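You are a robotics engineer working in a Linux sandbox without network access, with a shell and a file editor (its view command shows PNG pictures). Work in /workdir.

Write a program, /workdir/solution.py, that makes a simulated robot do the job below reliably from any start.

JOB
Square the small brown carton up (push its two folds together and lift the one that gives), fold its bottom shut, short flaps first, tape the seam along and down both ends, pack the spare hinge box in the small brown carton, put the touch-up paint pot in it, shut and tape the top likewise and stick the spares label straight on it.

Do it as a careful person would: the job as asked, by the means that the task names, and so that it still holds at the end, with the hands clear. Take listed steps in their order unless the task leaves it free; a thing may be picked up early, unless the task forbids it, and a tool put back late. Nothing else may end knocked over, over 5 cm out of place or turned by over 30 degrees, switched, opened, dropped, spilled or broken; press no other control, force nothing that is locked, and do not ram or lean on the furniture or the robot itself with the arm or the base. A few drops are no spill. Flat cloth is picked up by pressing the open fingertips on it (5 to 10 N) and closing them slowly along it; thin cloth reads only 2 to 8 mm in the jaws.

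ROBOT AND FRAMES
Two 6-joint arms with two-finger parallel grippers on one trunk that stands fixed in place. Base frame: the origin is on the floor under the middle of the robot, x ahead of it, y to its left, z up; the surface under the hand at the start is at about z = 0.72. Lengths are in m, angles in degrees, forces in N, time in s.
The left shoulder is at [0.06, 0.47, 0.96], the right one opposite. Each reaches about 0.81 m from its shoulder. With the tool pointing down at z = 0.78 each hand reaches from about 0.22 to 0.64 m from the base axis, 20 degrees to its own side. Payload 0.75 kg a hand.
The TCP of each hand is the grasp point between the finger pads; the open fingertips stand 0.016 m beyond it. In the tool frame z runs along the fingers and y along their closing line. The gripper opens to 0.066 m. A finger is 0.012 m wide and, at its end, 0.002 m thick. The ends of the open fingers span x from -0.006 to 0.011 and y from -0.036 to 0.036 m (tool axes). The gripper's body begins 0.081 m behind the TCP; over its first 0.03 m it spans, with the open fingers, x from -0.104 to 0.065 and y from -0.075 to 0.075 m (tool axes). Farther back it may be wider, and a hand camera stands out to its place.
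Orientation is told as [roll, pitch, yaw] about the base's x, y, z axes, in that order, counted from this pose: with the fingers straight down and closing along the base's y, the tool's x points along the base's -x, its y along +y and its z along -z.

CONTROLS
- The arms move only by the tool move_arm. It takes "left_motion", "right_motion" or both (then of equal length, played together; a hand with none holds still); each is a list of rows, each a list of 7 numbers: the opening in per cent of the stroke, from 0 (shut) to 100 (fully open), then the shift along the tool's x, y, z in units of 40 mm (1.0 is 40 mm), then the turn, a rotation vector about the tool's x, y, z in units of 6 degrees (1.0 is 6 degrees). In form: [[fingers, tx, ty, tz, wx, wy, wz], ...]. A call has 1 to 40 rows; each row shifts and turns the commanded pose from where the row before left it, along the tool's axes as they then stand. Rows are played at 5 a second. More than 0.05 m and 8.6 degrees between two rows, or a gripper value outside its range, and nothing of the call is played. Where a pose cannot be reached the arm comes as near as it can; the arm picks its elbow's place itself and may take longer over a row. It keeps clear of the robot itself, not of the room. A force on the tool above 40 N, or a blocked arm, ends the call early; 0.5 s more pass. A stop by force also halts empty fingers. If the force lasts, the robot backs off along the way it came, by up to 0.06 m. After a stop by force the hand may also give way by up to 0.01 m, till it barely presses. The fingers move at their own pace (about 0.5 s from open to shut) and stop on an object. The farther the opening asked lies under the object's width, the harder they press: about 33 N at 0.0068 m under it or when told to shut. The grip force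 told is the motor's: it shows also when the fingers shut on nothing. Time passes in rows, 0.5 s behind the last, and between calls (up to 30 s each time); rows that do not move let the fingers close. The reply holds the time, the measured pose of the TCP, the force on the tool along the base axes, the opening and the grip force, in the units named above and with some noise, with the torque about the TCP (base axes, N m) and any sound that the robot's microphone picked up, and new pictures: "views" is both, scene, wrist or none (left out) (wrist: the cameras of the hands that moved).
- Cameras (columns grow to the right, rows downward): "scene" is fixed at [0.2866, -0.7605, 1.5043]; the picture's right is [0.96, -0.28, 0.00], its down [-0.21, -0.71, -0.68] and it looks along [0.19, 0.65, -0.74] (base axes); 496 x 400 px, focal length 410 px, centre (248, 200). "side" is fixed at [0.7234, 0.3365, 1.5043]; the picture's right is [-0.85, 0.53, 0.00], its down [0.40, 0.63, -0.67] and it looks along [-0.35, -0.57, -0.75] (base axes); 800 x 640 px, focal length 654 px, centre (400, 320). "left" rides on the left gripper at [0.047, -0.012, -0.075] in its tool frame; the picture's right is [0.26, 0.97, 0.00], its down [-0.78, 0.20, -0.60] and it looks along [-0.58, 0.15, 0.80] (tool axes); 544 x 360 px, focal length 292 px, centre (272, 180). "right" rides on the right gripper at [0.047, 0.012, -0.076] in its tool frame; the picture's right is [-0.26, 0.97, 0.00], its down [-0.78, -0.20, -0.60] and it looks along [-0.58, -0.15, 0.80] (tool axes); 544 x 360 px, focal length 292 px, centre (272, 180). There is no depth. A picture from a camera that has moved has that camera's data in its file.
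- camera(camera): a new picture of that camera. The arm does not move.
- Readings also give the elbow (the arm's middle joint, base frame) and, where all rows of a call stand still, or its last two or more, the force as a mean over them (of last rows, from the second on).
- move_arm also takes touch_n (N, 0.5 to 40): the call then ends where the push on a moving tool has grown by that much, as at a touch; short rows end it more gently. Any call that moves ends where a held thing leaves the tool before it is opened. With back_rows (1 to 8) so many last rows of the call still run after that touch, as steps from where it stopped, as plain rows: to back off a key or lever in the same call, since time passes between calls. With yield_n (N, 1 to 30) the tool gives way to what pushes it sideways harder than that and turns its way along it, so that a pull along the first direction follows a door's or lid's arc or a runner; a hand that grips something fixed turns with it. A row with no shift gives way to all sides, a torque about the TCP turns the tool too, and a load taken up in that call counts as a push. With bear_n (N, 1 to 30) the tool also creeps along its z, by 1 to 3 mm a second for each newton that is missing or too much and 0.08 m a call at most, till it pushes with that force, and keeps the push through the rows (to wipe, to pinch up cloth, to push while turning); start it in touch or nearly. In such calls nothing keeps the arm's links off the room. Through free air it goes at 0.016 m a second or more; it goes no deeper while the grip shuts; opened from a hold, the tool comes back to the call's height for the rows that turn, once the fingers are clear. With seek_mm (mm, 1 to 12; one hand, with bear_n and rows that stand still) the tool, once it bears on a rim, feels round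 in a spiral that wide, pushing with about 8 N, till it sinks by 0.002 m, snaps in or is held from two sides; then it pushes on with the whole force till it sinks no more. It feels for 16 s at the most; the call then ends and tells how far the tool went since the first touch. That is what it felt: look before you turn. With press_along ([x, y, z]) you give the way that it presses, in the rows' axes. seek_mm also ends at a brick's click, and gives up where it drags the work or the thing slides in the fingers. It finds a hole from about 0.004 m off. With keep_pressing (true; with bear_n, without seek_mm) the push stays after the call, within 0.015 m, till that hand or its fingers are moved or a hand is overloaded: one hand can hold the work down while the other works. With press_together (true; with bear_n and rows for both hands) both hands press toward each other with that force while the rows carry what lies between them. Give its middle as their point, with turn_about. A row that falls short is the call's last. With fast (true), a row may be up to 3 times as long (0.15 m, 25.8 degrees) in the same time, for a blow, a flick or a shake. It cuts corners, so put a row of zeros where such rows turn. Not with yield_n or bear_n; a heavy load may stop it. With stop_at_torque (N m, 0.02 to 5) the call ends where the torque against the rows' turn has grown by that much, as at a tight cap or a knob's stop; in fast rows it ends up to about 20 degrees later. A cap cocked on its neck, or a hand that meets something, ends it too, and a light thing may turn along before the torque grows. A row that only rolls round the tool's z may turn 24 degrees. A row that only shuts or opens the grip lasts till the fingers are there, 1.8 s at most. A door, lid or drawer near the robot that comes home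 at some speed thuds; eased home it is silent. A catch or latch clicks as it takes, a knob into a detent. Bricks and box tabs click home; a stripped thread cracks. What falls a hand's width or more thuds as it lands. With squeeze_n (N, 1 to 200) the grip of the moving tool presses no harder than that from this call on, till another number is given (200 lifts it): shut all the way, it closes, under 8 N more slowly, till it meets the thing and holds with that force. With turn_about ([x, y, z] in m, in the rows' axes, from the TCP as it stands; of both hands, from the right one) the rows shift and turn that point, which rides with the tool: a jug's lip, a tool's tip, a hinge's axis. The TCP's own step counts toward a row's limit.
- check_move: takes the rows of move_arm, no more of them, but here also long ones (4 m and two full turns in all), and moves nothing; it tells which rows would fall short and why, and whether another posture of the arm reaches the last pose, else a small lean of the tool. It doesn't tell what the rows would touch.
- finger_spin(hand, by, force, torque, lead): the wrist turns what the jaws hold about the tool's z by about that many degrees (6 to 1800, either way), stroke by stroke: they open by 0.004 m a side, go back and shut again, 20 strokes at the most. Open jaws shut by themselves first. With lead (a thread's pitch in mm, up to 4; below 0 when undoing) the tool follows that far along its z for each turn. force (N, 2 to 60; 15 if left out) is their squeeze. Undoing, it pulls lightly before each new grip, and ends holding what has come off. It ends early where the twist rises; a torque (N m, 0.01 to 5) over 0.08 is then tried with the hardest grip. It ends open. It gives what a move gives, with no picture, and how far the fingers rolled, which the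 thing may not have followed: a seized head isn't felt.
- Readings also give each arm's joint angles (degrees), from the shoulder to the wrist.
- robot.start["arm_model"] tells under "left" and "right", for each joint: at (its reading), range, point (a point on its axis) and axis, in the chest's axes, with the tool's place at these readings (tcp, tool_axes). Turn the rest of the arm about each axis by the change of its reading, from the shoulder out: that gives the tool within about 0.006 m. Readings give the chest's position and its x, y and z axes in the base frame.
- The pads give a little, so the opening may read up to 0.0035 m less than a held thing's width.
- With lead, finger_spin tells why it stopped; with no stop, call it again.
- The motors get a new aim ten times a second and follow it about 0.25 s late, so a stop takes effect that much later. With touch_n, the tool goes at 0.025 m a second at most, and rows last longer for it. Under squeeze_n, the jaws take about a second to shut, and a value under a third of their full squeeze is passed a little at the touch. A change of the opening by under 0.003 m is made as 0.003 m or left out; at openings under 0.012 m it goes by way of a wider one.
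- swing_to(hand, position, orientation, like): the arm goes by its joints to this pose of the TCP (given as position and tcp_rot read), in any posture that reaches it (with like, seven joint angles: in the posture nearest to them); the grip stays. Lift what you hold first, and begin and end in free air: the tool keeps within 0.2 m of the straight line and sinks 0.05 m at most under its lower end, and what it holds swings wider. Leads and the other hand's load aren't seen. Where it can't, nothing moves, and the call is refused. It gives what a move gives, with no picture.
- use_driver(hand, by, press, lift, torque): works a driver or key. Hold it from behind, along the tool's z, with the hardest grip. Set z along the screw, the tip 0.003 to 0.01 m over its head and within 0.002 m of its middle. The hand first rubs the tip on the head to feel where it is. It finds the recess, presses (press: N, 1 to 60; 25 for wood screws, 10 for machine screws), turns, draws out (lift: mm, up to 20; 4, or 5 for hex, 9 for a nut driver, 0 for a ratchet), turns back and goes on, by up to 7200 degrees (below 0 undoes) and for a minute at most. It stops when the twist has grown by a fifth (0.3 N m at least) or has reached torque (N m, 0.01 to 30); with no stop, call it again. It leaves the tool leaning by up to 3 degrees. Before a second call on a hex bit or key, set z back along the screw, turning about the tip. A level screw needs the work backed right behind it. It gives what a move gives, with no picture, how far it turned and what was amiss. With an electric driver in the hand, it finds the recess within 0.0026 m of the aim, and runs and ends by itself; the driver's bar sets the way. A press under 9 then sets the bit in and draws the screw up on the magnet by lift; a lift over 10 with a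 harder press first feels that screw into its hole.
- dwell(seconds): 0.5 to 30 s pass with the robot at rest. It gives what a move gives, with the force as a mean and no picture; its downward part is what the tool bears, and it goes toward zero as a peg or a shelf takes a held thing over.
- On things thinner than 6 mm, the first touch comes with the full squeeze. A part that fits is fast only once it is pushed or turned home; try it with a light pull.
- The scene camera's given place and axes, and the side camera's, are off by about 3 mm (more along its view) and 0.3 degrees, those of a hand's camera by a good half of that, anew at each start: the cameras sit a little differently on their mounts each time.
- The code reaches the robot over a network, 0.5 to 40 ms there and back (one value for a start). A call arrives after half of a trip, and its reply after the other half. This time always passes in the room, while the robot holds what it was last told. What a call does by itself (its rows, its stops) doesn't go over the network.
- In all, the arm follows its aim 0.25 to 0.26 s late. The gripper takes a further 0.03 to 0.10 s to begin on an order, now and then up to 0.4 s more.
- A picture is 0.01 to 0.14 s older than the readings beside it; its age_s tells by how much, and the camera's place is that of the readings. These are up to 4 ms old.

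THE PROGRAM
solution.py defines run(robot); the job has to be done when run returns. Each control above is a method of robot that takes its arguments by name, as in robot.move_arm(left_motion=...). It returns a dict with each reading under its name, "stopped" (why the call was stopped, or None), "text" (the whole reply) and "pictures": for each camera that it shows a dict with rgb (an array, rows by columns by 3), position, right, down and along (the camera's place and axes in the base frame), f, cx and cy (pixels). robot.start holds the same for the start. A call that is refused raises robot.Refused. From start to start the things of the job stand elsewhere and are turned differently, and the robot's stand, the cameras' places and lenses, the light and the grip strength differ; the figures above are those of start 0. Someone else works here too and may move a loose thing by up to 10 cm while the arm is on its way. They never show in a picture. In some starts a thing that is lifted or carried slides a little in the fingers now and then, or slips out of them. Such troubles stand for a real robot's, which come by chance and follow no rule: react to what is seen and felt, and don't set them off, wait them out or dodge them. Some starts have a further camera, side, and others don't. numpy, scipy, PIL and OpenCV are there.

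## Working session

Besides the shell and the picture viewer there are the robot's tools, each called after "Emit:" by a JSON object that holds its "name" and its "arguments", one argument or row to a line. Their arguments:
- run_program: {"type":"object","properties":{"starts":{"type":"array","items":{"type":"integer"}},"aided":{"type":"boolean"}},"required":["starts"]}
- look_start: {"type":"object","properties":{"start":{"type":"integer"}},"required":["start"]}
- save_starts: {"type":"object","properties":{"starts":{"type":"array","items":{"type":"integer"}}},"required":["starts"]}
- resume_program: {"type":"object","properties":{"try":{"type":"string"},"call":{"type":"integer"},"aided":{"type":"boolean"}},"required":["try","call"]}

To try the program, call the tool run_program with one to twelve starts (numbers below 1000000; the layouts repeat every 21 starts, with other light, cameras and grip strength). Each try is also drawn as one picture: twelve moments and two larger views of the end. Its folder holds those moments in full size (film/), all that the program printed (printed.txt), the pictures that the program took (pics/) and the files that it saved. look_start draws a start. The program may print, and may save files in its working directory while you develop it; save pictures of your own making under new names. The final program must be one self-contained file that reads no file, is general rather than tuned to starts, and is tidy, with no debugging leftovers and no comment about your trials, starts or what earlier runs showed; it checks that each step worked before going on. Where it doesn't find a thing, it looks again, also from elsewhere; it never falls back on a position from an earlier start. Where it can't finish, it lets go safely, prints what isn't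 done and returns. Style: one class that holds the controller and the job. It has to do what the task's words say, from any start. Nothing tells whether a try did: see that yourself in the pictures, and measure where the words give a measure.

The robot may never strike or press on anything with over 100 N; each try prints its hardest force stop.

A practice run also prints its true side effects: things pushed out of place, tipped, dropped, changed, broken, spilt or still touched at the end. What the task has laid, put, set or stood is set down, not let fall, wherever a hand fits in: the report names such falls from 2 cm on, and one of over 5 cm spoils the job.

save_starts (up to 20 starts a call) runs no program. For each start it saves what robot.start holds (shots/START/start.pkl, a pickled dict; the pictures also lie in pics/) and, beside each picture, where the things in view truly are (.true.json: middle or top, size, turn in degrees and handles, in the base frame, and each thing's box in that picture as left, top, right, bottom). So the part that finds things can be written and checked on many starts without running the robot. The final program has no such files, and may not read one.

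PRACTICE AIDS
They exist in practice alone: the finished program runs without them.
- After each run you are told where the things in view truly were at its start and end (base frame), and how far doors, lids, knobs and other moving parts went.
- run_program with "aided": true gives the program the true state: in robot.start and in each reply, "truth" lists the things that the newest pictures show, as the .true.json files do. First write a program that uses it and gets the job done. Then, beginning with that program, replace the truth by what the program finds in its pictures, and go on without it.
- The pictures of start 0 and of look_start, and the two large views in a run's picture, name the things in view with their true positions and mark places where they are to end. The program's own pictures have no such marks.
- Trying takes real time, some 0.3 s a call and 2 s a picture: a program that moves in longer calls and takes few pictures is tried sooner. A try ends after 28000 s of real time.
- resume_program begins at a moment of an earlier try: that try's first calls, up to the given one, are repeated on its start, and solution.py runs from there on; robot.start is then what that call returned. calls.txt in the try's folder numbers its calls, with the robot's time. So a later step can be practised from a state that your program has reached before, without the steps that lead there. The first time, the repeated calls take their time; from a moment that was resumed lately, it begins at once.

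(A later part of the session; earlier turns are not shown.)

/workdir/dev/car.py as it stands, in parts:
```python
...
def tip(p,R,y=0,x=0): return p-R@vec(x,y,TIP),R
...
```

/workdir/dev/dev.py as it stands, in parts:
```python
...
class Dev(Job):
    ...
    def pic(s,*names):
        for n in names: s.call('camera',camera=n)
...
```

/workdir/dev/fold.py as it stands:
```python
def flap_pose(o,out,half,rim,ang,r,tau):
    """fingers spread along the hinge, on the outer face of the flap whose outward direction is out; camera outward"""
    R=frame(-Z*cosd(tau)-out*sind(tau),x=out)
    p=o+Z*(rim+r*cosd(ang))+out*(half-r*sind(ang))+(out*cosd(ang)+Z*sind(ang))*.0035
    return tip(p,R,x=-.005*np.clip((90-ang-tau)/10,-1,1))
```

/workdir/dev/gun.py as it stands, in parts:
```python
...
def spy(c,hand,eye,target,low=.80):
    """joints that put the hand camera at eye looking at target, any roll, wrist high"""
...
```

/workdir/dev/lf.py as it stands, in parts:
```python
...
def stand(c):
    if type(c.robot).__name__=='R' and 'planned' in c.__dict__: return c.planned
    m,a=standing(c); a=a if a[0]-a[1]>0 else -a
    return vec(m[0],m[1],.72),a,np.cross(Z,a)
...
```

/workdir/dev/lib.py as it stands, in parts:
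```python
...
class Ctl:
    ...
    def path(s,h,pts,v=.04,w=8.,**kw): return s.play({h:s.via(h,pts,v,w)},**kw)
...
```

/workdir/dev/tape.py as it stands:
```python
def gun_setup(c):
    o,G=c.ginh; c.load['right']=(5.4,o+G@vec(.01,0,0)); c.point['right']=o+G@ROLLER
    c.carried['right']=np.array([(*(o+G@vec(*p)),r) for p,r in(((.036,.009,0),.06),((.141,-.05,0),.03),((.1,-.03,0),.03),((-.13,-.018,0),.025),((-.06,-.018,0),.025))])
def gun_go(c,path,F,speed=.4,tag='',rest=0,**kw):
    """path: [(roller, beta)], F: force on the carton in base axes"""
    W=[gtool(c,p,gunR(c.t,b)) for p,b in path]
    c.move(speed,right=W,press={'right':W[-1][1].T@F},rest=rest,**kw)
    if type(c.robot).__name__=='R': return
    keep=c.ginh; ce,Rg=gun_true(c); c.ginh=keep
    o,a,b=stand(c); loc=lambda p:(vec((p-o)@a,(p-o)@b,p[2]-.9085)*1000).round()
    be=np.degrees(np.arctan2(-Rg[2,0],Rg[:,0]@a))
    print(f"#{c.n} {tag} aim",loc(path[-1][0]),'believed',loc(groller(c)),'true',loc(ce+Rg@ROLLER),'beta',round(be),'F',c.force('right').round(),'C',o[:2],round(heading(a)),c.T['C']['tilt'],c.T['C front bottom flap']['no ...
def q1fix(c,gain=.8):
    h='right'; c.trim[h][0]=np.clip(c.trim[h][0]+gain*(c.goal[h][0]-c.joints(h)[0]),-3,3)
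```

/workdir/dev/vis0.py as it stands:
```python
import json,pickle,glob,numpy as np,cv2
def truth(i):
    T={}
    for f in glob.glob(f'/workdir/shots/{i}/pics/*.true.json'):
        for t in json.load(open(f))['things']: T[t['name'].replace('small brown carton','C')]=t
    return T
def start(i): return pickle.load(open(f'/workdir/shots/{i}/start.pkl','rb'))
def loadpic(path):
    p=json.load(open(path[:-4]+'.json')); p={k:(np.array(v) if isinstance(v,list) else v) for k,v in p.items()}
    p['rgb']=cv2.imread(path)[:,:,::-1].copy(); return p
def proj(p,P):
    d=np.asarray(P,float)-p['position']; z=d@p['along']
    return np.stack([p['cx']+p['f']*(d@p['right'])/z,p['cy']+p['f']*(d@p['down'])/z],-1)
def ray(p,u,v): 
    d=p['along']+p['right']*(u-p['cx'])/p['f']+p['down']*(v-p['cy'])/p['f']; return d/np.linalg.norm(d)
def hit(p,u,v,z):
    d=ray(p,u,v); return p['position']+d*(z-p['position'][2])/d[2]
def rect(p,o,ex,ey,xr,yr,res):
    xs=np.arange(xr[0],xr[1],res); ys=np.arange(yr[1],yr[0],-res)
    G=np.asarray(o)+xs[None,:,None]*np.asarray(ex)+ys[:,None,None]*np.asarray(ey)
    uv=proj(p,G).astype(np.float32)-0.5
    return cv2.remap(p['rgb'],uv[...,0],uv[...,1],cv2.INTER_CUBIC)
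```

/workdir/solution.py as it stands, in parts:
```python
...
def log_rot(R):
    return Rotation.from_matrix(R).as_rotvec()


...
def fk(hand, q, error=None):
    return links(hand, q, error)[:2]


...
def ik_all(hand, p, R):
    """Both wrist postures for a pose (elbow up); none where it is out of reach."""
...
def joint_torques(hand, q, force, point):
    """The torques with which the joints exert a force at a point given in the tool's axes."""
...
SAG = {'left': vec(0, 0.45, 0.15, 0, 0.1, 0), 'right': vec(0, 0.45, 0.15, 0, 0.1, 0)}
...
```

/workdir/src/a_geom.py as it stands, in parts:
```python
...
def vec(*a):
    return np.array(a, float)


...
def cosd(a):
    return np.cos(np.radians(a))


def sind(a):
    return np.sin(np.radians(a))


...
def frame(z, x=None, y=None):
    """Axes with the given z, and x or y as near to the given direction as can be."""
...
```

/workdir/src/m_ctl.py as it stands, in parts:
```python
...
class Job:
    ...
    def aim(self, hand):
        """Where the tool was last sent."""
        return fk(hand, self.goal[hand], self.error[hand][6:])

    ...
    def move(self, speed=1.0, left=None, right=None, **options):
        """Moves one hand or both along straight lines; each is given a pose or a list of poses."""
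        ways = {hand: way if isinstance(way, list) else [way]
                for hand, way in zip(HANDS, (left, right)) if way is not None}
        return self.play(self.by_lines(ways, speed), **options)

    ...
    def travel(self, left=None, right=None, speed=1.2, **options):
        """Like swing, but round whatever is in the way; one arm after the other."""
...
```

View /workdir/runs/050_start10/film.png

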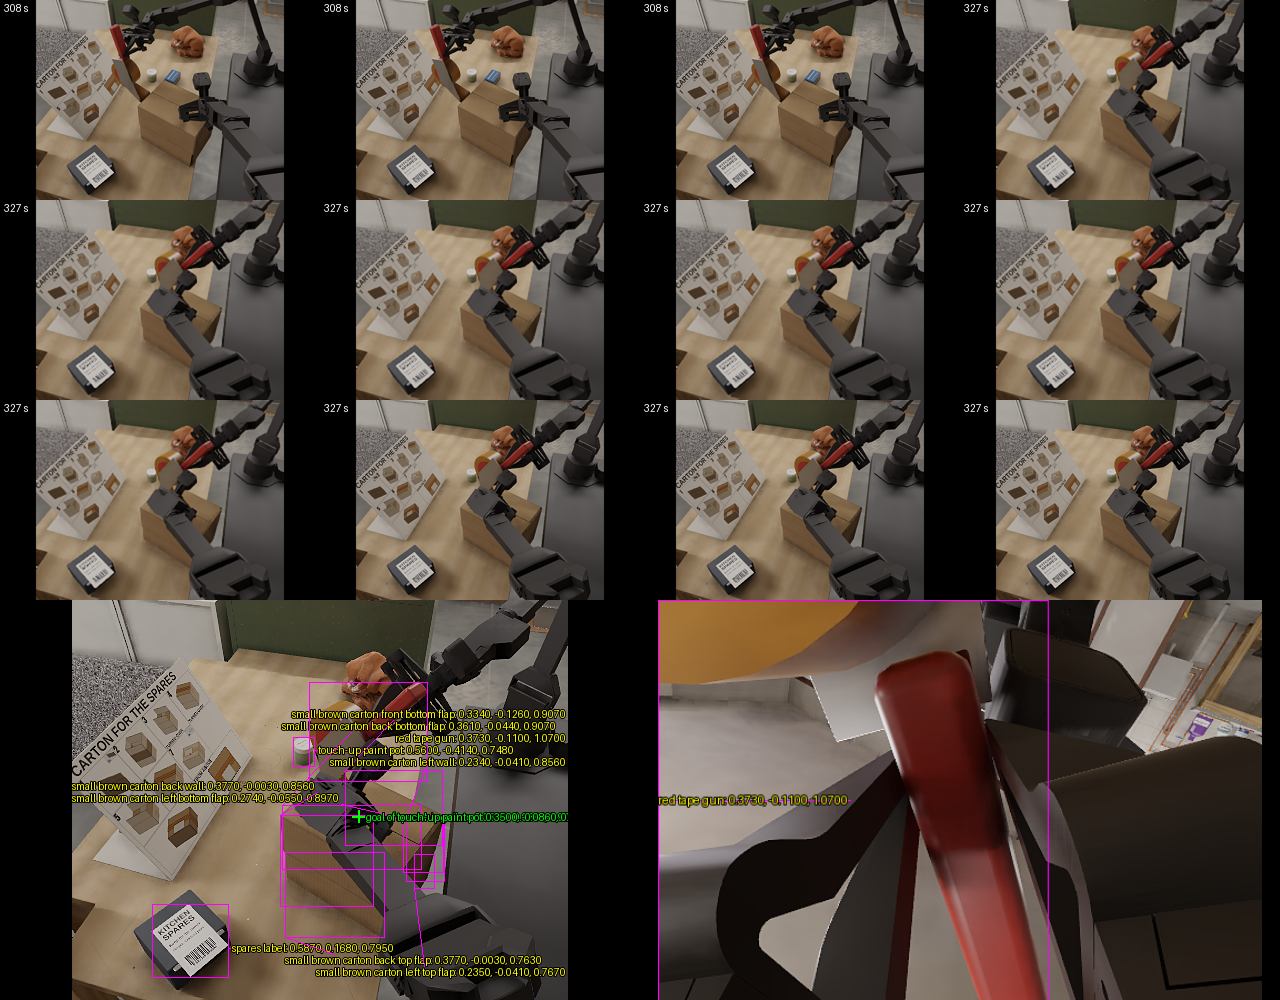

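```bash
cd /workdir
cat > dev/e29.py <<'E'
def experiment(c):
    o,a,b=stand(c); c.t=-a; top=.9085; r=.013
    P=lambda s,z:o*vec(1,1,0)+a*s+Z*z; far=.1235
    gun_go(c,[(P(far+r-.006,top-.035),105)],-a*5,.3,'wall',rest=3)
    gun_go(c,[(P(far+r-.006,top+.004),105)],-a*5,.3,'up')
    gun_go(c,[(P(far+r*.4,top+r+.004),90),(P(far-.002,top+r+.002),80)],-Z*4-a*1,.3,'over')
    gun_go(c,[(P(far-.04,top+r),72)],-Z*5-a*1,.3,'top')
    c.move(.5,left=(c.aim('left')[0]+Z*.03+b*.03,c.aim('left')[1]),press={'left':np.zeros(3)})
    R=frame(-Z*cosd(45)-b*sind(45),x=b); H=tip(o-a*.02+b*.065+Z*(top-.72),R,x=.005)
    c.move(.6,left=[(H[0]+Z*.03+b*.02-a*.03,H[1]),H],press={'left':np.zeros(3)}); c.move(left=H,press={'left':R.T@(-Z*7)},rest=3)
    for s,be in((.04,60),(0,55),(-.04,50),(-.08,45),(-.11,42)):
        q1fix(c); gun_go(c,[(P(s,top+r),be)],-Z*5-a*1,.3,'top')
    q1fix(c); gun_go(c,[(P(-far-.004,top+r),40)],-Z*2-a*1,.2,'edge')
    q1fix(c); gun_go(c,[(P(-far-r-.003,top+r*.4),40)],-a*1,.2,'beyond')
    q1fix(c); gun_go(c,[(P(-far-r-.003,top-.012),40)],-a*0-Z*3,.2,'drop'); print(c.trim['right'])
    c.trim['right'][:]=0
    gun_go(c,[(P(-far-r,top-.012),40)],a*4-Z*3,.2,'in',rest=3)
    gun_go(c,[(P(-far-r,top-.05),40)],a*4-Z*3,.2,'down'); c.pic('scene')
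    for be in(52,62,72,82):
        gun_go(c,[(P(-far-r-.002*(be>60)*(be-60)/5,top-.05),be)],a*4-Z*3,.4,f'tilt{be}')
    gun_go(c,[(P(-far-.04,top-.05),70)],a*0,.4,'away'); gun_go(c,[(P(-far-.06,top+.08),60)],a*0,.5,'away')
    c.move(left=(H[0]+Z*.1+b*.06,H[1]),press={'left':np.zeros(3)}); c.travel(right=vec(15,-5,110,*c.goal['right'][3:])); c.pic('side')
    c.travel(left=spy(c,'left',P(-.25,1.0)+b*.1,P(-far,top-.03),.88)); c.pic('left')
E
./mk.py dev/gun.py dev/car.py dev/fold.py dev/lf.py dev/tape.py dev/e29.py @048:157 && ./dry.py | grep -E "ERR|Trace"
```

```text
/workdir/runs/048_start10
```

Emit:
{"name": "resume_program", "arguments": {
  "try": "048_start10",
  "call": 157,
  "aided": true
}}

```text
start 10: the program ran to its end; ended at 358 s after 29 calls; force stops 0; side effects: spares gun is still touched; picture: runs/051_start10/film.png
truly, at the start (base frame, m): small brown carton middle [0.42, -0.015, 0.722], turned -85.0 degrees; spare hinge box middle [0.453, -0.429, 0.741], turned -104.0 degrees; small brown carton inside top [0.375, -0.019, 0.808], turned -85.0 degrees; touch-up paint pot middle [0.56, -0.414, 0.748], turned -125.0 degrees; spares label middle [0.587, 0.168, 0.795], turned -119.0 degrees; small brown carton back wall middle [0.436, -0.184, 0.732], turned to 178.0 degrees (shut 90.0, open 0.0); small brown carton back top flap middle [0.529, -0.175, 0.732], turned to 0.0 degrees (shut 90.0, open 0.0); small brown carton back bottom flap middle [0.342, -0.192, 0.732], turned to 0.0 degrees (shut 90.0, open 0.0); small brown carton left bottom flap middle [0.327, 0.012, 0.729], turned to 0.0 degrees (shut 90.0, open 0.0); small brown carton front bottom flap middle [0.326, -0.023, 0.722], turned to 0.0 degrees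 (shut 90.0, open 0.0); small brown carton left wall middle [0.416, 0.02, 0.729], turned to 2.0 degrees (shut 90.0, open 0.0); red tape gun middle [0.434, -0.557, 0.749], turned -1.0 degrees; small brown carton left top flap middle [0.506, 0.029, 0.729], turned to 0.0 degrees (shut 90.0, open 0.0); carton leaflet middle [0.799, -0.185, 0.853], turned -92.0 degrees; small brown carton front top flap middle [0.513, -0.006, 0.722], turned to 0.0 degrees (shut 90.0, open 0.0)
truly, at the end (base frame, m): small brown carton middle [0.335, -0.164, 0.856], turned -20.0 degrees; spare hinge box middle [0.453, -0.429, 0.741], turned -104.0 degrees; small brown carton inside top [0.365, -0.082, 0.901], turned -20.0 degrees; touch-up paint pot middle [0.56, -0.414, 0.748], turned -125.0 degrees; spares label middle [0.587, 0.168, 0.795], turned -119.0 degrees; red tape gun middle [0.539, -0.48, 1.102], turned -106.0 degrees; small brown carton left wall middle [0.248, -0.04, 0.856], turned to 91.4 degrees (shut 90.0, open 0.0); small brown carton left bottom flap middle [0.289, -0.053, 0.897], turned to 98.3 degrees (shut 90.0, open 0.0); small brown carton back bottom flap middle [0.376, -0.04, 0.907], turned to 90.5 degrees (shut 90.0, open 0.0); small brown carton left top flap middle [0.249, -0.04, 0.767], turned to 0.6 degrees (shut 90.0, open 0.0); small brown carton back wall middle [0.39, 0.001, 0.856], turned to 88.6 degrees (shut 90.0, open 0.0); small brown carton front bottom flap middle [0.35, -0.123, 0.907], turned to 90.2 degrees (shut 90.0, open 0.0); small brown carton back top flap middle [0.39, 0.0, 0.763], turned to 1.6 degrees (shut 90.0, open 0.0); small brown carton right bottom flap middle [0.437, -0.109, 0.901], turned to 93.1 degrees (shut 90.0, open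 0.0); small brown carton right wall middle [0.478, -0.123, 0.856], turned to 91.4 degrees (shut 90.0, open 0.0); small brown carton right top flap middle [0.477, -0.123, 0.767], turned to 0.8 degrees (shut 90.0, open 0.0)
truly, parts that move: small brown carton back wall turns from 90 (shut) to 0 (open) degrees: 178 at the start, 88.6 to 178 on the way, 88.6 at the end; small brown carton back top flap turns from 90 (shut) to 0 (open) degrees: 0 at the start, -1.6 to 3.7 on the way, 1.6 at the end; small brown carton back bottom flap turns from 90 (shut) to 0 (open) degrees: 0 at the start, 0 to 90.5 on the way, 90.5 at the end; small brown carton left bottom flap turns from 90 (shut) to 0 (open) degrees: 0 at the start, 0 to 98.4 on the way, 98.3 at the end; small brown carton front bottom flap turns from 90 (shut) to 0 (open) degrees: 0 at the start, 0 to 90.4 on the way, 90.2 at the end; small brown carton left wall turns from 90 (shut) to 0 (open) degrees: 2 at the start, 2 to 91.4 on the way, 91.4 at the end; small brown carton left top flap turns from 90 (shut) to 0 (open) degrees: 0 at the start, 0 to 0.6 on the way, 0.6 at the end; small brown carton front top flap turns from 90 (shut) to 0 (open) degrees: 0 at the start, 0 to 0 on the way, 0 at the end
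 beta 71 F [ 9.  4. -0.] C [ 0.359 -0.093] -20 90 90.4 90.5
#165 top aim [40. -8. 13.] believed [40. -2. 12.] true [43. -1. 12.] beta 59 F [ 6.  7. -2.] C [ 0.362 -0.086] -20 90 90.4 90.5
#166 top aim [-0. -8. 13.] believed [-1. -2. 12.] true [ 1.  0. 12.] beta 53 F [ 6.  7. -1.] C [ 0.362 -0.086] -20 90 90.4 90.5
#167 TEXT heard: snap, rip
#167 top aim [-40.  -8.  13.] believed [-38.  -1.  12.] true [-35.   2.  13.] beta 48 F [ 1. -2.  2.] C [ 0.362 -0.086] -20 90 90.4 90.5
#168 top aim [-80.  -8.  13.] believed [-81.  -0.  12.] true [-79.   4.  13.] beta 44 F [ 1. -8. -2.] C [ 0.362 -0.086] -20 90 90.4 90.5
#169 top aim [-110.   -8.   13.] believed [-112.    1.   13.] true [-110.    4.   12.] beta 41 F [ 0. -7. -2.] C [ 0.362 -0.086] -20 90 90.4 90.5
#170 edge aim [-128.   -8.   13.] believed [-132.    4.   12.] true [-131.    5.   11.] beta 41 F [ 2. -8. -4.] C [ 0.362 -0.086] -20 90 90.4 90.5
#171 TEXT heard: snap
#171 beyond aim [-140.   -8.    5.] believed [-144.    6.   11.] true [-142.    9.    9.] beta 40 F [ 2. -8. -3.] C [ 0.362 -0.086] -20 90 90.3 90.5
#172 drop aim [-140.   -8.  -12.] believed [-144.    4.  -13.] true [-142.    8.  -13.] beta 40 F [-0.  1.  1.] C [ 0.362 -0.086] -20 90 90.3 90.5
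[-0.871  1.766 -1.312 -1.545  0.201  1.1  ]
#173 in aim [-137.   -8.  -12.] believed [-137.   -6.  -18.] true [-138.   -3.  -21.] beta 41 F [-6. 10. -6.] C [ 0.362 -0.085] -20 90 90.3 90.5
#174 TEXT heard: rip
#174 down aim [-137.   -8.  -50.] believed [-136.   -6.  -50.] true [-139.   -3.  -54.] beta 43 F [-3.  2.  2.] C [ 0.362 -0.085] -20 90 90.3 90.5
#176 TEXT heard: snap
#176 tilt52 aim [-137.   -8.  -50.] believed [-137.   -7.  -51.] true [-140.   -3.  -54.] beta 54 F [-4. 11. -8.] C [ 0.362 -0.085] -20 90 90.3 90.5
#177 tilt62 aim [-137.   -9.  -50.] believed [-140.   -6.  -47.] true [-143.   -4.  -50.] beta 64 F [-4. 10. -6.] C [ 0.362 -0.085] -20 90 90.3 90.5
#178 tilt72 aim [-141.   -8.  -50.] believed [-145.   -3.  -43.] true [-149.   -1.  -44.] beta 74 F [-3.  9. -3.] C [ 0.362 -0.084] -20 90 90.3 90.5
#179 tilt82 aim [-145.   -8.  -50.] believed [-151.   -3.  -37.] true [-156.   -1.  -37.] beta 85 F [-4.  5. -2.] C [ 0.362 -0.084] -20 90 90.3 90.5
#180 away aim [-163.   -8.  -50.] believed [-162.   -2.  -38.] true [-167.    3.  -41.] beta 71 F [ 1. -7. -4.] C [ 0.362 -0.084] -20 90 90.2 90.5
#181 away aim [-183.   -8.   80.] believed [-188.   -6.   87.] true [-193.   -2.   83.] beta 62 F [  0.   2. -10.] C [ 0.362 -0.084] -20 90 90.2 90.5
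```

```bash
cd /workdir && head -8 runs/051_start10/printed.txt | cut -c1-200; ls runs/051_start10/pics; python3 - <<'E'
import cv2,glob,numpy as np,sys
sys.path.insert(0,'dev')
from vis0 import *
s=glob.glob('runs/051_start10/pics/*side.png')[0]; l=glob.glob('runs/051_start10/pics/*left.png')[0]
p=loadpic(s); u,v=proj(p,[.36,-.085,.9]).astype(int)
a=cv2.resize(p['rgb'][v-130:v+130,u-170:u+170,::-1],(680,520),interpolation=cv2.INTER_CUBIC)
b=cv2.resize(cv2.imread(l),(786,520),interpolation=cv2.INTER_CUBIC)
cv2.imwrite('tmp/m.png',np.hstack([a,b]))
E
```

```text
#158 TEXT heard: rip
#158 wall aim [130.  -0. -35.] believed [131.   3. -42.] true [135.   6. -43.] beta 102 F [18.  1. -6.] C [ 0.359 -0.093] -20 90 90.4 90.5
#159 up aim [130.  -0.   4.] believed [131.   2.  -6.] true [136.   5.  -7.] beta 101 F [  6.   0. -10.] C [ 0.359 -0.093] -20 90 90.4 90.5
#160 over aim [121.  -0.  15.] believed [124.  -1.   6.] true [130.   4.   6.] beta 78 F [13.  4. -3.] C [ 0.359 -0.093] -20 90 90.4 90.5
#161 TEXT heard: rip, rip
#161 top aim [84.  0. 13.] believed [78.  6. 11.] true [81.  9. 12.] beta 71 F [ 9.  4. -0.] C [ 0.359 -0.093] -20 90 90.4 90.5
#165 top aim [40. -8. 13.] believed [40. -2. 12.] true [43. -1. 12.] beta 59 F [ 6.  7. -2.] C [ 0.362 -0.086] -20 90 90.4 90.5
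#166 top aim [-0. -8. 13.] believed [-1. -2. 12.] true [ 1.  0. 12.] beta 53 F [ 6.  7. -1.] C [ 0.362 -0.086] -20 90 90.4 90.5
218_scene.json
218_scene.png
227_side.json
227_side.png
229_left.json
229_left.png
```

View /workdir/tmp/m.png

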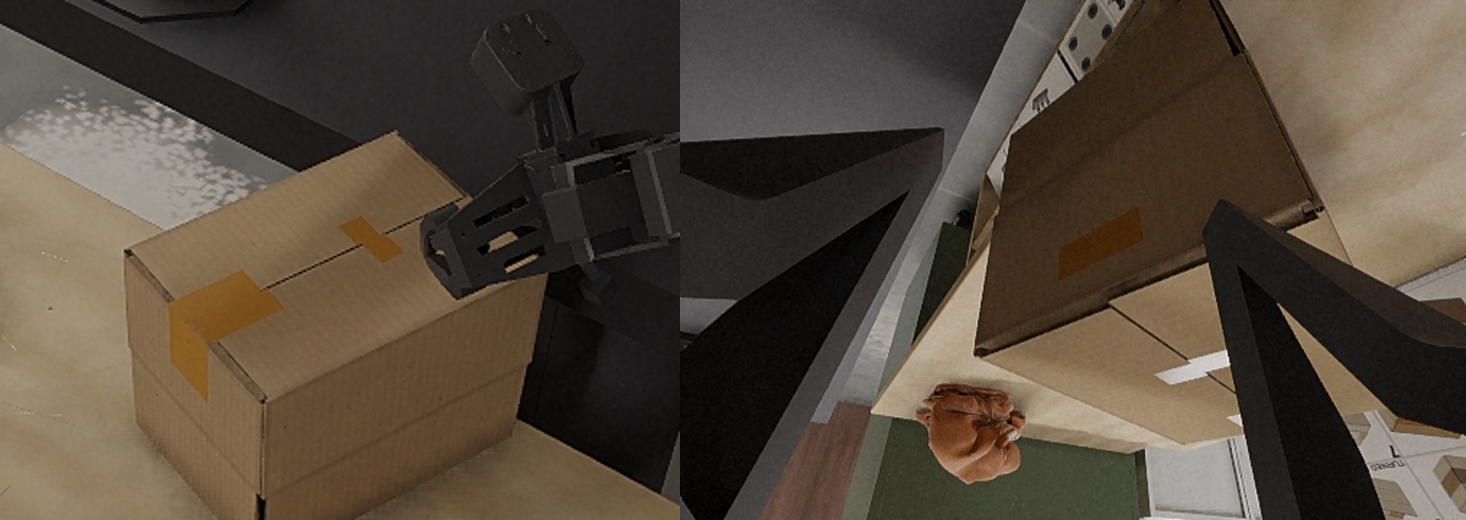

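```bash
cd /workdir
cat > dev/e29.py <<'E'
def experiment(c):
    o,a,b=stand(c); c.t=-a; top=.9085; r=.013
    P=lambda s,z:o*vec(1,1,0)+a*s+Z*z; far=.1235
    gun_go(c,[(P(far+r-.006,top-.035),105)],-a*7,.3,'wall',rest=3)
    gun_go(c,[(P(far+r-.006,top+.006),105)],-a*7,.3,'up')
    gun_go(c,[(P(far+r*.4,top+r+.006),92),(P(far-.004,top+r+.004),82)],-Z*6-a*2,.3,'over')
    gun_go(c,[(P(far-.04,top+r),78)],-Z*11-a*1,.3,'top')
    c.move(.3,left=(c.aim('left')[0]+Z*.025,c.aim('left')[1]),press={'left':np.zeros(3)})
    R=frame(-Z*cosd(45)-b*sind(45),x=b); H=tip(o-a*.02+b*.065+Z*(top-.72),R,x=.005)
    c.move(.6,left=[(H[0]+Z*.025,H[1])]); c.move(.3,left=H); c.move(left=H,press={'left':R.T@(-Z*9)},rest=3)
    for s,be in((.04,78),(0,78),(-.04,75),(-.08,65),(-.11,50)):
        q1fix(c); gun_go(c,[(P(s,top+r),be)],-Z*11-a*1,.3,'top')
    q1fix(c); gun_go(c,[(P(-far-.002,top+r),40)],-Z*9-a*1,.2,'edge')
    q1fix(c); gun_go(c,[(P(-far-r-.002,top+.004),36)],-Z*4,.2,'beyond')
    c.trim['right'][0]=0
    gun_go(c,[(P(-far-r+.003,top-.002),36)],a*7,.2,'in',rest=3)
    gun_go(c,[(P(-far-r+.003,top-.05),36)],a*7,.2,'down')
    for be in(44,52,60):
        gun_go(c,[(P(-far-r+.003,top-.05),be)],a*7,.4,f'tilt{be}')
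    gun_go(c,[(P(-far-.04,top-.05),55)],a*0,.4,'away'); gun_go(c,[(P(-far-.06,top+.08),60)],a*0,.5,'away')
    c.move(.4,left=[(H[0]+Z*.03,H[1]),(H[0]+Z*.1+b*.06,H[1])],press={'left':np.zeros(3)}); c.travel(right=vec(15,-5,110,*c.goal['right'][3:])); c.pic('side')
    c.travel(left=spy(c,'left',P(-.25,1.0)+b*.1,P(-far,top-.03),.88)); c.pic('left')
E
./mk.py dev/gun.py dev/car.py dev/fold.py dev/lf.py dev/tape.py dev/e29.py @048:157 && ./dry.py | grep -E "ERR|Trace"
cat > tmp/two.py <<'E'
import cv2,glob,numpy as np,sys
sys.path.insert(0,'/workdir/dev')
from vis0 import *
d=glob.glob('/workdir/runs/'+sys.argv[1]+'*')[0]
s=sorted(glob.glob(d+'/pics/*side.png'))[-1]; l=sorted(glob.glob(d+'/pics/*left.png'))[-1]
p=loadpic(s); u,v=proj(p,[.36,-.085,float(sys.argv[2])]).astype(int)
a=cv2.resize(p['rgb'][v-130:v+130,u-170:u+170,::-1],(471,360),interpolation=cv2.INTER_CUBIC)
cv2.imwrite('/workdir/tmp/m.png',np.hstack([a,cv2.imread(l)]))
E
```

```text
/workdir/runs/048_start10
```

Emit:
{"name": "resume_program", "arguments": {
  "try": "048_start10",
  "call": 157,
  "aided": true
}}

```text
start 10: the program ran to its end; ended at 358 s after 27 calls; force stops 0; side effects: spares gun is still touched; picture: runs/052_start10/film.png
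truly, at the start (base frame, m): small brown carton middle [0.42, -0.015, 0.722], turned -85.0 degrees; spare hinge box middle [0.453, -0.429, 0.741], turned -104.0 degrees; small brown carton inside top [0.375, -0.019, 0.808], turned -85.0 degrees; touch-up paint pot middle [0.56, -0.414, 0.748], turned -125.0 degrees; spares label middle [0.587, 0.168, 0.795], turned -119.0 degrees; small brown carton back wall middle [0.436, -0.184, 0.732], turned to 178.0 degrees (shut 90.0, open 0.0); small brown carton back top flap middle [0.529, -0.175, 0.732], turned to 0.0 degrees (shut 90.0, open 0.0); small brown carton back bottom flap middle [0.342, -0.192, 0.732], turned to 0.0 degrees (shut 90.0, open 0.0); small brown carton left bottom flap middle [0.327, 0.012, 0.729], turned to 0.0 degrees (shut 90.0, open 0.0); small brown carton front bottom flap middle [0.326, -0.023, 0.722], turned to 0.0 degrees (shut 90.0, open 0.0); small brown carton left wall middle [0.416, 0.02, 0.729], turned to 2.0 degrees (shut 90.0, open 0.0); red tape gun middle [0.434, -0.557, 0.749], turned -1.0 degrees; small brown carton left top flap middle [0.506, 0.029, 0.729], turned to 0.0 degrees (shut 90.0, open 0.0); carton leaflet middle [0.799, -0.185, 0.853], turned -92.0 degrees; small brown carton front top flap middle [0.513, -0.006, 0.722], turned to 0.0 degrees (shut 90.0, open 0.0)
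truly, at the end (base frame, m): small brown carton middle [0.295, -0.132, 0.856], turned -11.0 degrees; spare hinge box middle [0.453, -0.429, 0.741], turned -104.0 degrees; small brown carton inside top [0.312, -0.047, 0.901], turned -11.0 degrees; touch-up paint pot middle [0.56, -0.414, 0.748], turned -125.0 degrees; spares label middle [0.587, 0.168, 0.795], turned -119.0 degrees; small brown carton left bottom flap middle [0.231, -0.029, 0.897], turned to 98.3 degrees (shut 90.0, open 0.0); red tape gun middle [0.537, -0.483, 1.096], turned -103.0 degrees; small brown carton left wall middle [0.189, -0.023, 0.856], turned to 92.1 degrees (shut 90.0, open 0.0); small brown carton back bottom flap middle [0.314, -0.003, 0.907], turned to 90.5 degrees (shut 90.0, open 0.0); small brown carton back wall middle [0.322, 0.04, 0.856], turned to 87.9 degrees (shut 90.0, open 0.0); small brown carton front bottom flap middle [0.303, -0.089, 0.907], turned to 90.3 degrees (shut 90.0, open 0.0); small brown carton left top flap middle [0.189, -0.023, 0.767], turned to 0.6 degrees (shut 90.0, open 0.0); small brown carton right bottom flap middle [0.385, -0.062, 0.901], turned to 93.0 degrees (shut 90.0, open 0.0); small brown carton back top flap middle [0.322, 0.04, 0.763], turned to 0.3 degrees (shut 90.0, open 0.0); small brown carton right wall middle [0.428, -0.069, 0.856], turned to 92.1 degrees (shut 90.0, open 0.0); small brown carton right top flap middle [0.427, -0.069, 0.767], turned to 0.8 degrees (shut 90.0, open 0.0)
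truly, parts that move: small brown carton back wall turns from 90 (shut) to 0 (open) degrees: 178 at the start, 87.9 to 178 on the way, 87.9 at the end; small brown carton back top flap turns from 90 (shut) to 0 (open) degrees: 0 at the start, -1.6 to 0.3 on the way, 0.3 at the end; small brown carton back bottom flap turns from 90 (shut) to 0 (open) degrees: 0 at the start, 0 to 90.5 on the way, 90.5 at the end; small brown carton left bottom flap turns from 90 (shut) to 0 (open) degrees: 0 at the start, 0 to 98.4 on the way, 98.3 at the end; small brown carton front bottom flap turns from 90 (shut) to 0 (open) degrees: 0 at the start, 0 to 90.4 on the way, 90.3 at the end; small brown carton left wall turns from 90 (shut) to 0 (open) degrees: 2 at the start, 2 to 92.1 on the way, 92.1 at the end; small brown carton left top flap turns from 90 (shut) to 0 (open) degrees: 0 at the start, 0 to 0.6 on the way, 0.6 at the end; small brown carton front top flap turns from 90 (shut) to 0 (open) degrees: 0 at the start, 0 to 0 on the way, 0 at the end
T heard: rip
#159 up aim [130.  -0.   6.] believed [123.   6.  -3.] true [137.   8.  -8.] beta 98 F [  6.   0. -11.] C [ 0.359 -0.093] -20 90 90.4 90.5
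#160 over aim [120.  -0.  17.] believed [118.   0.   5.] true [132.   1.   5.] beta 77 F [13.  3. -3.] C [ 0.359 -0.093] -20 90 90.4 90.5
#161 TEXT heard: rip
#161 top aim [84.  0. 13.] believed [107.  -5.   2.] true [131.  -1.   5.] beta 66 F [13.  2.  2.] C [ 0.359 -0.093] -20 90 90.4 90.5
#166 top aim [ 98. -41.  13.] believed [124. -59. -10.] true [141. -50. -12.] beta 70 F [15.  3. -3.] C [ 0.308 -0.048] -11 90 90.3 90.5
#167 top aim [ 59. -35.  13.] believed [ 84. -43.   1.] true [131. -32.   8.] beta 58 F [13.  3.  1.] C [ 0.308 -0.048] -11 90 90.3 90.5
#168 top aim [ 19. -29.  13.] believed [ 15. -25.   6.] true [ 64. -15.  13.] beta 58 F [6. 6. 4.] C [ 0.308 -0.048] -11 90 90.3 90.5
#169 TEXT heard: snap
#169 top aim [-20. -22.  13.] believed [-22. -23.   2.] true [ 21. -12.  13.] beta 51 F [3. 5. 2.] C [ 0.308 -0.048] -11 90 90.3 90.5
#170 TEXT heard: rip
#170 top aim [-50. -18.  13.] believed [-52. -18.  -3.] true [-16.  -5.  13.] beta 39 F [-0. -6. -2.] C [ 0.308 -0.048] -11 90 90.3 90.5
#171 edge aim [-65. -15.  13.] believed [-64.  -9.   1.] true [-40.   4.  13.] beta 33 F [ 2. -7. -2.] C [ 0.308 -0.048] -11 90 90.3 90.5
#172 beyond aim [-78. -13.   4.] believed [-70.  -4.   6.] true [-51.   8.  12.] beta 30 F [ 2. -7.  0.] C [ 0.308 -0.048] -11 90 90.3 90.5
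#173 in aim [-73. -14.  -2.] believed [-42.  -8.  12.] true [-28.   3.  15.] beta 30 F [-0.  3.  1.] C [ 0.308 -0.048] -11 90 90.3 90.5
#174 TEXT heard: rip
#174 down aim [-73. -14. -50.] believed [-31.  -6. -11.] true [-6.  4. 13.] beta 16 F [-1.  3.  8.] C [ 0.308 -0.048] -11 90 90.3 90.5
#175 tilt44 aim [-73. -14. -50.] believed [-29.  -3. -10.] true [-1.  5. 13.] beta 24 F [-1.  7.  2.] C [ 0.308 -0.048] -11 90 90.3 90.5
#176 TEXT heard: rip
#176 tilt52 aim [-73. -14. -50.] believed [-25.  -2.  -7.] true [ 8.  4. 15.] beta 30 F [-2.  7.  4.] C [ 0.308 -0.048] -11 90 90.4 90.5
#177 tilt60 aim [-73. -14. -50.] believed [-18.  -1.  -6.] true [19.  4. 14.] beta 37 F [-2.  6.  7.] C [ 0.308 -0.048] -11 90 90.4 90.5
#178 TEXT heard: rip
#178 away aim [-103.   -9.  -50.] believed [-79.  10. -15.] true [-37.  13.  13.] beta 32 F [ 1. -4.  5.] C [ 0.308 -0.048] -11 90 90.4 90.5
#179 TEXT heard: snap
#179 away aim [-122.   -6.   80.] believed [-128.    6.   86.] true [-123.   13.   79.] beta 60 F [ 0.  3. -9.] C [ 0.308 -0.048] -11 90 90.3 90.5
```

```bash
cd /workdir && head -9 runs/052_start10/printed.txt | cut -c1-160; python3 tmp/two.py 052 .9
```

```text
#158 TEXT heard: rip
#158 wall aim [130.  -0. -35.] believed [123.   6. -41.] true [138.   8. -46.] beta 98 F [18.  1. -6.] C [ 0.359 -0.093] -20 90 90.4 90.5
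#159 TEXT heard: rip
#159 up aim [130.  -0.   6.] believed [123.   6.  -3.] true [137.   8.  -8.] beta 98 F [  6.   0. -11.] C [ 0.359 -0.093] -20 90 90.4 90.5
#160 over aim [120.  -0.  17.] believed [118.   0.   5.] true [132.   1.   5.] beta 77 F [13.  3. -3.] C [ 0.359 -0.093] -20 90 90.4 90.5
#161 TEXT heard: rip
#161 top aim [84.  0. 13.] believed [107.  -5.   2.] true [131.  -1.   5.] beta 66 F [13.  2.  2.] C [ 0.359 -0.093] -20 90 90.4 90.5
#166 top aim [ 98. -41.  13.] believed [124. -59. -10.] true [141. -50. -12.] beta 70 F [15.  3. -3.] C [ 0.308 -0.048] -11 90 90.3 90.5
#167 top aim [ 59. -35.  13.] believed [ 84. -43.   1.] true [131. -32.   8.] beta 58 F [13.  3.  1.] C [ 0.308 -0.048] -11 90 90.3 90.5
```

View /workdir/tmp/m.png

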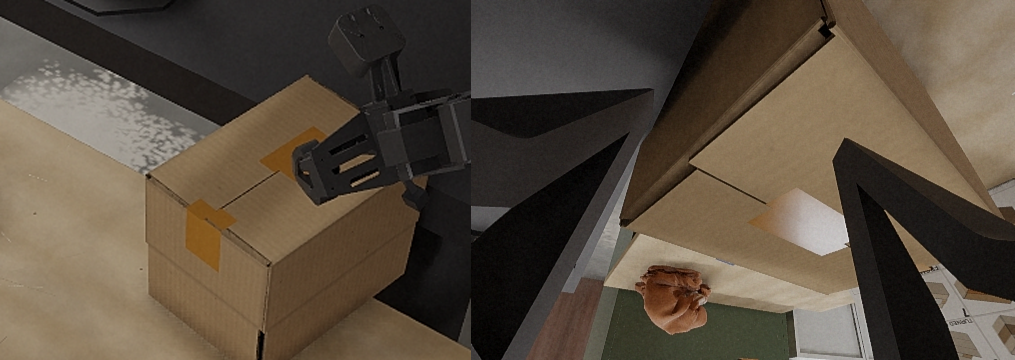

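```bash
cd /workdir
cat > tmp/lag.py <<'E'
import sys,pickle,glob,numpy as np,importlib.util
sp=importlib.util.spec_from_file_location('sol','/workdir/solution.py'); S=importlib.util.module_from_spec(sp); sp.loader.exec_module(S)
d=glob.glob('/workdir/runs/'+sys.argv[1]+'*')[0]
st=pickle.load(open(d+'/states.pkl','rb')); log=pickle.load(open(d+'/log.pkl','rb'))
last=pickle.loads(st[max(st)]); pt=last['point']['right']; w,cen=last['load']['right']
a=S.vec(.94,-.34,0); b=np.cross(S.Z,a)
for k,l in list(enumerate(log))[int(sys.argv[2]):int(sys.argv[3])]:
    (p,R),q,F,T,way=l['right']
    qc=min(S.ik_all('right',p,R),key=lambda c:np.abs(c-q).sum()); lag=qc-q
    tq=(lag+S.SAG['right']-S.FRICTION*way)*S.STIFFNESS-S.joint_torques('right',q,S.Z*w,cen)
    J=np.array([S.joint_torques('right',q,e,pt) for e in(a,b,S.Z)]).T
    sig=np.array([.05,.8,.6,.15,.1,.08])
    f=np.linalg.lstsq(J/sig[:,None],tq/sig,rcond=None)[0]
    print(k,'lag',lag.round(1),'way',way.round().astype(int),'force a,b,z',f.round(1),'res',(tq-J@f).round(1),'read',F.round())
E
python3 tmp/lag.py 048 -4 99; echo; python3 tmp/lag.py 049 0 3; echo; python3 tmp/lag.py 051 0 19; echo; python3 tmp/lag.py 052 0 4
```

```text
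35 lag [ 0.5  0.9 -2.  -0.8 -0.   1. ] way [ 1  1  0 -1 -1  0] force a,b,z [-1.8 -1.1 -2.1] res [ 0.   4.  -4.8 -0.8  0.8  0.9] read [-10.  -2.  -3.]
36 lag [ 2.3 -0.9 -1.   0.1 -0.5  4. ] way [ 1 -1  1  1  1 -1] force a,b,z [-8.9 -6.6  4.9] res [-0.   5.2 -4.5 -1.   2.5  2.3] read [17.  1. -6.]
37 lag [ 2.  -0.9 -2.4 -0.5 -0.6  5.3] way [ 1 -1 -1 -1  0  1] force a,b,z [-8.9 -7.7  8.7] res [-0.   7.5 -4.2 -1.9  2.8  2.9] read [  6.  -1. -11.]
38 lag [ 0.2 -0.  -0.3 -1.3 -0.4  2. ] way [ 1 -1  1  1  1 -1] force a,b,z [-10.4 -20.7   7.5] res [-0.2  9.2 -3.7 -1.6 -1.   1. ] read [ 8.  6. -0.]

0 lag [ 2.2 -0.8 -1.4 -0.3 -0.4  4.6] way [ 1 -1  1  1  1 -1] force a,b,z [-9.7 -8.3  5.9] res [-0.   5.9 -5.8 -1.5  2.8  2.6] read [18.  1. -6.]
1 lag [ 2.4 -0.8 -1.  -0.2 -0.4  4.7] way [ 1 -1  1  1  1 -1] force a,b,z [-10.1  -8.4   5.9] res [-0.   5.8 -4.6 -1.3  2.9  2.7] read [18. -0. -6.]
2 lag [ 2.6 -0.9 -1.  -0.3 -0.4  5. ] way [ 1 -1  1  1  1 -1] force a,b,z [-10.7  -8.9   6.1] res [-0.   5.7 -4.9 -1.3  3.1  2.9] read [18.  1. -5.]

0 lag [ 2.3 -1.  -1.1 -0.1 -0.4  4.5] way [ 1 -1  1  1  1 -1] force a,b,z [-9.3 -7.6  6.1] res [-0.   5.6 -4.4 -1.4  2.7  2.6] read [18.  1. -6.]
1 lag [ 2.1 -1.  -2.3 -0.5 -0.4  5.6] way [ 1 -1 -1 -1 -1  1] force a,b,z [-8.6 -6.8  9.4] res [-0.   7.4 -3.3 -2.4  3.1  3.1] read [  6.   0. -10.]
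2 lag [ 1.2 -0.7 -0.9 -0.6  0.1  2. ] way [ 1 -1  1  1  1 -1] force a,b,z [-7.3 -8.2 -3.4] res [ 0.   2.  -6.6 -0.4  1.3  1.1] read [13.  4. -3.]
3 lag [ 0.5 -0.2 -0.4 -0.8  0.1  1.1] way [ 1 -1  1  1  1 -1] force a,b,z [ -6.7 -12.4  -3. ] res [ 0.   3.8 -5.9 -0.5  0.3  0.4] read [ 9.  4. -0.]
4 lag [ 0.3 -0.1 -0.4 -1.  -0.1  1.1] way [ 1 -1  1  1  1 -1] force a,b,z [ -7.2 -14.4  -1.6] res [-0.   4.8 -5.8 -0.6  0.1  0.3] read [8. 5. 0.]
5 lag [ 0.2  0.  -0.5 -1.  -0.1  1.2] way [ 1 -1  1  1  1 -1] force a,b,z [ -7.6 -15.8  -0.7] res [-0.   5.5 -6.2 -0.6  0.1  0.4] read [ 6.  4. -0.]
6 lag [ 0.2  0.  -0.6 -1.  -0.1  1.2] way [ 1 -1  1  1  1 -1] force a,b,z [ -7.5 -15.6  -0.5] res [-0.   5.5 -6.4 -0.6  0.1  0.4] read [ 7.  4. -0.]
7 lag [ 0.2 -0.4 -0.3 -2.   0.1  2.4] way [ 1 -1  1  1  1 -1] force a,b,z [-3.8 -7.1 -3. ] res [-0.3  3.  -3.8 -2.4 -0.8  2.2] read [ 6.  7. -2.]
8 lag [-0.3 -0.4 -0.5 -2.8  0.7  3.4] way [ 1 -1  1  1  0 -1] force a,b,z [  6.6  20.7 -31.2] res [-0.3 -9.2 -7.4 -3.8  0.1  2.6] read [ 6.  7. -1.]
9 lag [-0.2  0.5 -0.3 -0.2  1.   1.1] way [ 1  1  1  1 -1 -1] force a,b,z [  3.7  13.5 -19.7] res [-0.1 -4.9 -3.6 -1.1  0.6  0.3] read [ 1. -2.  2.]
10 lag [-0.4  0.3 -1.  -0.3  1.   0.7] way [ 1  1 -1  1 -1 -1] force a,b,z [  3.5  17.3 -17.3] res [-0.  -3.9 -0.1 -0.4  0.6 -0.2] read [ 1. -8. -2.]
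11 lag [-0.5  0.  -1.   0.5  1.7 -0.2] way [ 1  1 -1  1 -1 -1] force a,b,z [  1.6   6.7 -12.3] res [-0.  -3.  -1.5 -0.2  1.3 -0.9] read [ 0. -7. -2.]
12 lag [-0.3 -0.2 -1.  -0.1  0.9 -1.9] way [ 1  1 -1  1 -1 -1] force a,b,z [ 0.6 -3.4 -1.6] res [-0.   0.2 -0.8 -0.4  1.9 -1.4] read [ 2. -8. -4.]
13 lag [-0.4 -0.5 -0.7 -0.3  1.2 -1.2] way [ 1  1 -1  1 -1  1] force a,b,z [ 0.9  0.3 -3.9] res [-0.  -1.4  0.3 -0.5  1.8 -1.3] read [ 2. -8. -3.]
14 lag [-0.6 -0.5  0.3 -0.4  1.3 -1. ] way [ 1  1  1 -1 -1  1] force a,b,z [ 1.2 -2.4 -5.6] res [-0.  -2.5 -1.1 -0.7  1.7 -1.2] read [-0.  1.  1.]
15 lag [-1.7 -1.8  0.4 -0.1  0.9 -2.5] way [-1  0  1 -1  0  1] force a,b,z [  3.3 -10.7  -0.4] res [-0.  -3.4 -2.2 -0.8  2.2 -1.6] read [-6. 10. -6.]
16 lag [-1.4 -0.2  0.6 -0.5  0.5 -2.1] way [-1  1  1 -1 -1  1] force a,b,z [  2.6 -11.    0.5] res [-0.  -0.3 -1.9 -1.4  1.8 -1.2] read [-3.  2.  2.]
17 lag [-1.8 -1.6  0.2 -1.   1.1 -2.2] way [-1 -1  1 -1  1  1] force a,b,z [  3.4 -16.9   2.5] res [-0.  -0.4 -4.8 -1.8  1.5 -0.8] read [-4. 11. -8.]
18 lag [-2.2 -1.3 -0.  -1.4  1.3 -1.7] way [-1 -1  1 -1  1  1] force a,b,z [  4.5 -17.2   1.3] res [-0.   0.4 -5.8 -1.6  0.9 -0.3] read [-4. 10. -6.]

0 lag [ 2.5 -0.9 -1.  -0.1 -0.4  5.1] way [ 1 -1  1  1  1 -1] force a,b,z [-10.4  -8.8   7. ] res [-0.   6.3 -4.5 -1.5  3.1  2.9] read [18.  1. -6.]
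1 lag [ 2.2 -1.1 -2.3 -0.6 -0.7  6.3] way [ 1 -1 -1 -1 -1  1] force a,b,z [-9.6 -8.7 11.3] res [-0.   8.2 -3.3 -2.6  3.3  3.4] read [  6.   0. -11.]
2 lag [ 1.3 -0.5 -0.9 -0.6 -0.1  2.3] way [ 1 -1  1  1  1 -1] force a,b,z [-8.  -9.6 -2.2] res [ 0.   3.3 -6.4 -0.4  1.5  1.3] read [13.  3. -3.]
3 lag [ 2.1  0.2 -0.  -0.8 -0.4  5.9] way [ 1 -1  1  1  1 -1] force a,b,z [-26.9 -41.4   5.7] res [  0.    7.9 -12.9   0.9   2.5   1.8] read [13.  2.  2.]
```

```bash
cd /workdir && cat > tmp/stiff.py <<'E'
import sys,pickle,glob,numpy as np,importlib.util
np.set_printoptions(precision=2,suppress=True,linewidth=200)
sp=importlib.util.spec_from_file_location('sol','/workdir/solution.py'); S=importlib.util.module_from_spec(sp); sp.loader.exec_module(S)
def jac(h,q):
    p,R=S.fk(h,q); J=[]
    for e in np.eye(6):
        p2,R2=S.fk(h,q+e*.01); J.append(np.r_[p2-p,S.log_rot(R2@R.T)]/np.radians(.01))
    return np.array(J)
for h in S.HANDS:
    L=[];Tq=[];W=[]
    for d in sorted(glob.glob('/workdir/runs/0[2-5]*')):
        try: log=pickle.load(open(d+'/log.pkl','rb'))
        except Exception: continue
        for l in log:
            if len(l[h])<5: continue
            (p,R),q,F,T,way=l[h]; c=S.ik_all(h,p,R)
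            if not c or abs(q[4])<20 or q[2]<55: continue
            qc=min(c,key=lambda c:np.abs(c-q).sum())
            if np.abs(qc-q).max()>12: continue
            L.append(qc-q); Tq.append(-jac(h,q)@np.r_[F,T]); W.append(way)
    L,Tq,W=map(np.array,(L,Tq,W)); print(h,len(L))
    for j in range(6):
        A=np.c_[L[:,j],W[:,j],np.ones(len(L))]; x=np.linalg.lstsq(A,Tq[:,j],rcond=None)[0]
        print(j+1,'k,way,const',x,'res',np.std(Tq[:,j]-A@x).round(2),'sd',Tq[:,j].std().round(2),L[:,j].std().round(2))
E
python3 tmp/stiff.py
```

```text
left 475
1 k,way,const [ 1.248 -0.093  0.182] res 0.55 sd 1.36 1.0
2 k,way,const [ 4.783 -1.459  2.451] res 1.79 sd 4.47 1.05
3 k,way,const [4.199 0.196 0.413] res 1.42 sd 3.24 0.67
4 k,way,const [ 0.809 -0.295  0.175] res 0.41 sd 0.77 0.67
5 k,way,const [ 1.248 -0.298  0.194] res 1.0 sd 1.12 0.34
6 k,way,const [ 0.123 -0.029  0.002] res 0.06 sd 0.09 0.57
right 456
1 k,way,const [ 1.207  0.075 -0.02 ] res 1.2 sd 2.26 1.58
2 k,way,const [ 2.524 -0.227 -0.825] res 1.67 sd 2.73 0.92
3 k,way,const [1.194 1.231 0.456] res 1.51 sd 2.47 0.82
4 k,way,const [ 0.238 -0.246  0.216] res 0.6 sd 0.67 0.94
5 k,way,const [ 0.787 -0.591 -0.46 ] res 1.28 sd 1.46 0.59
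6 k,way,const [ 0.122 -0.047 -0.037] res 0.13 sd 0.26 1.85
```

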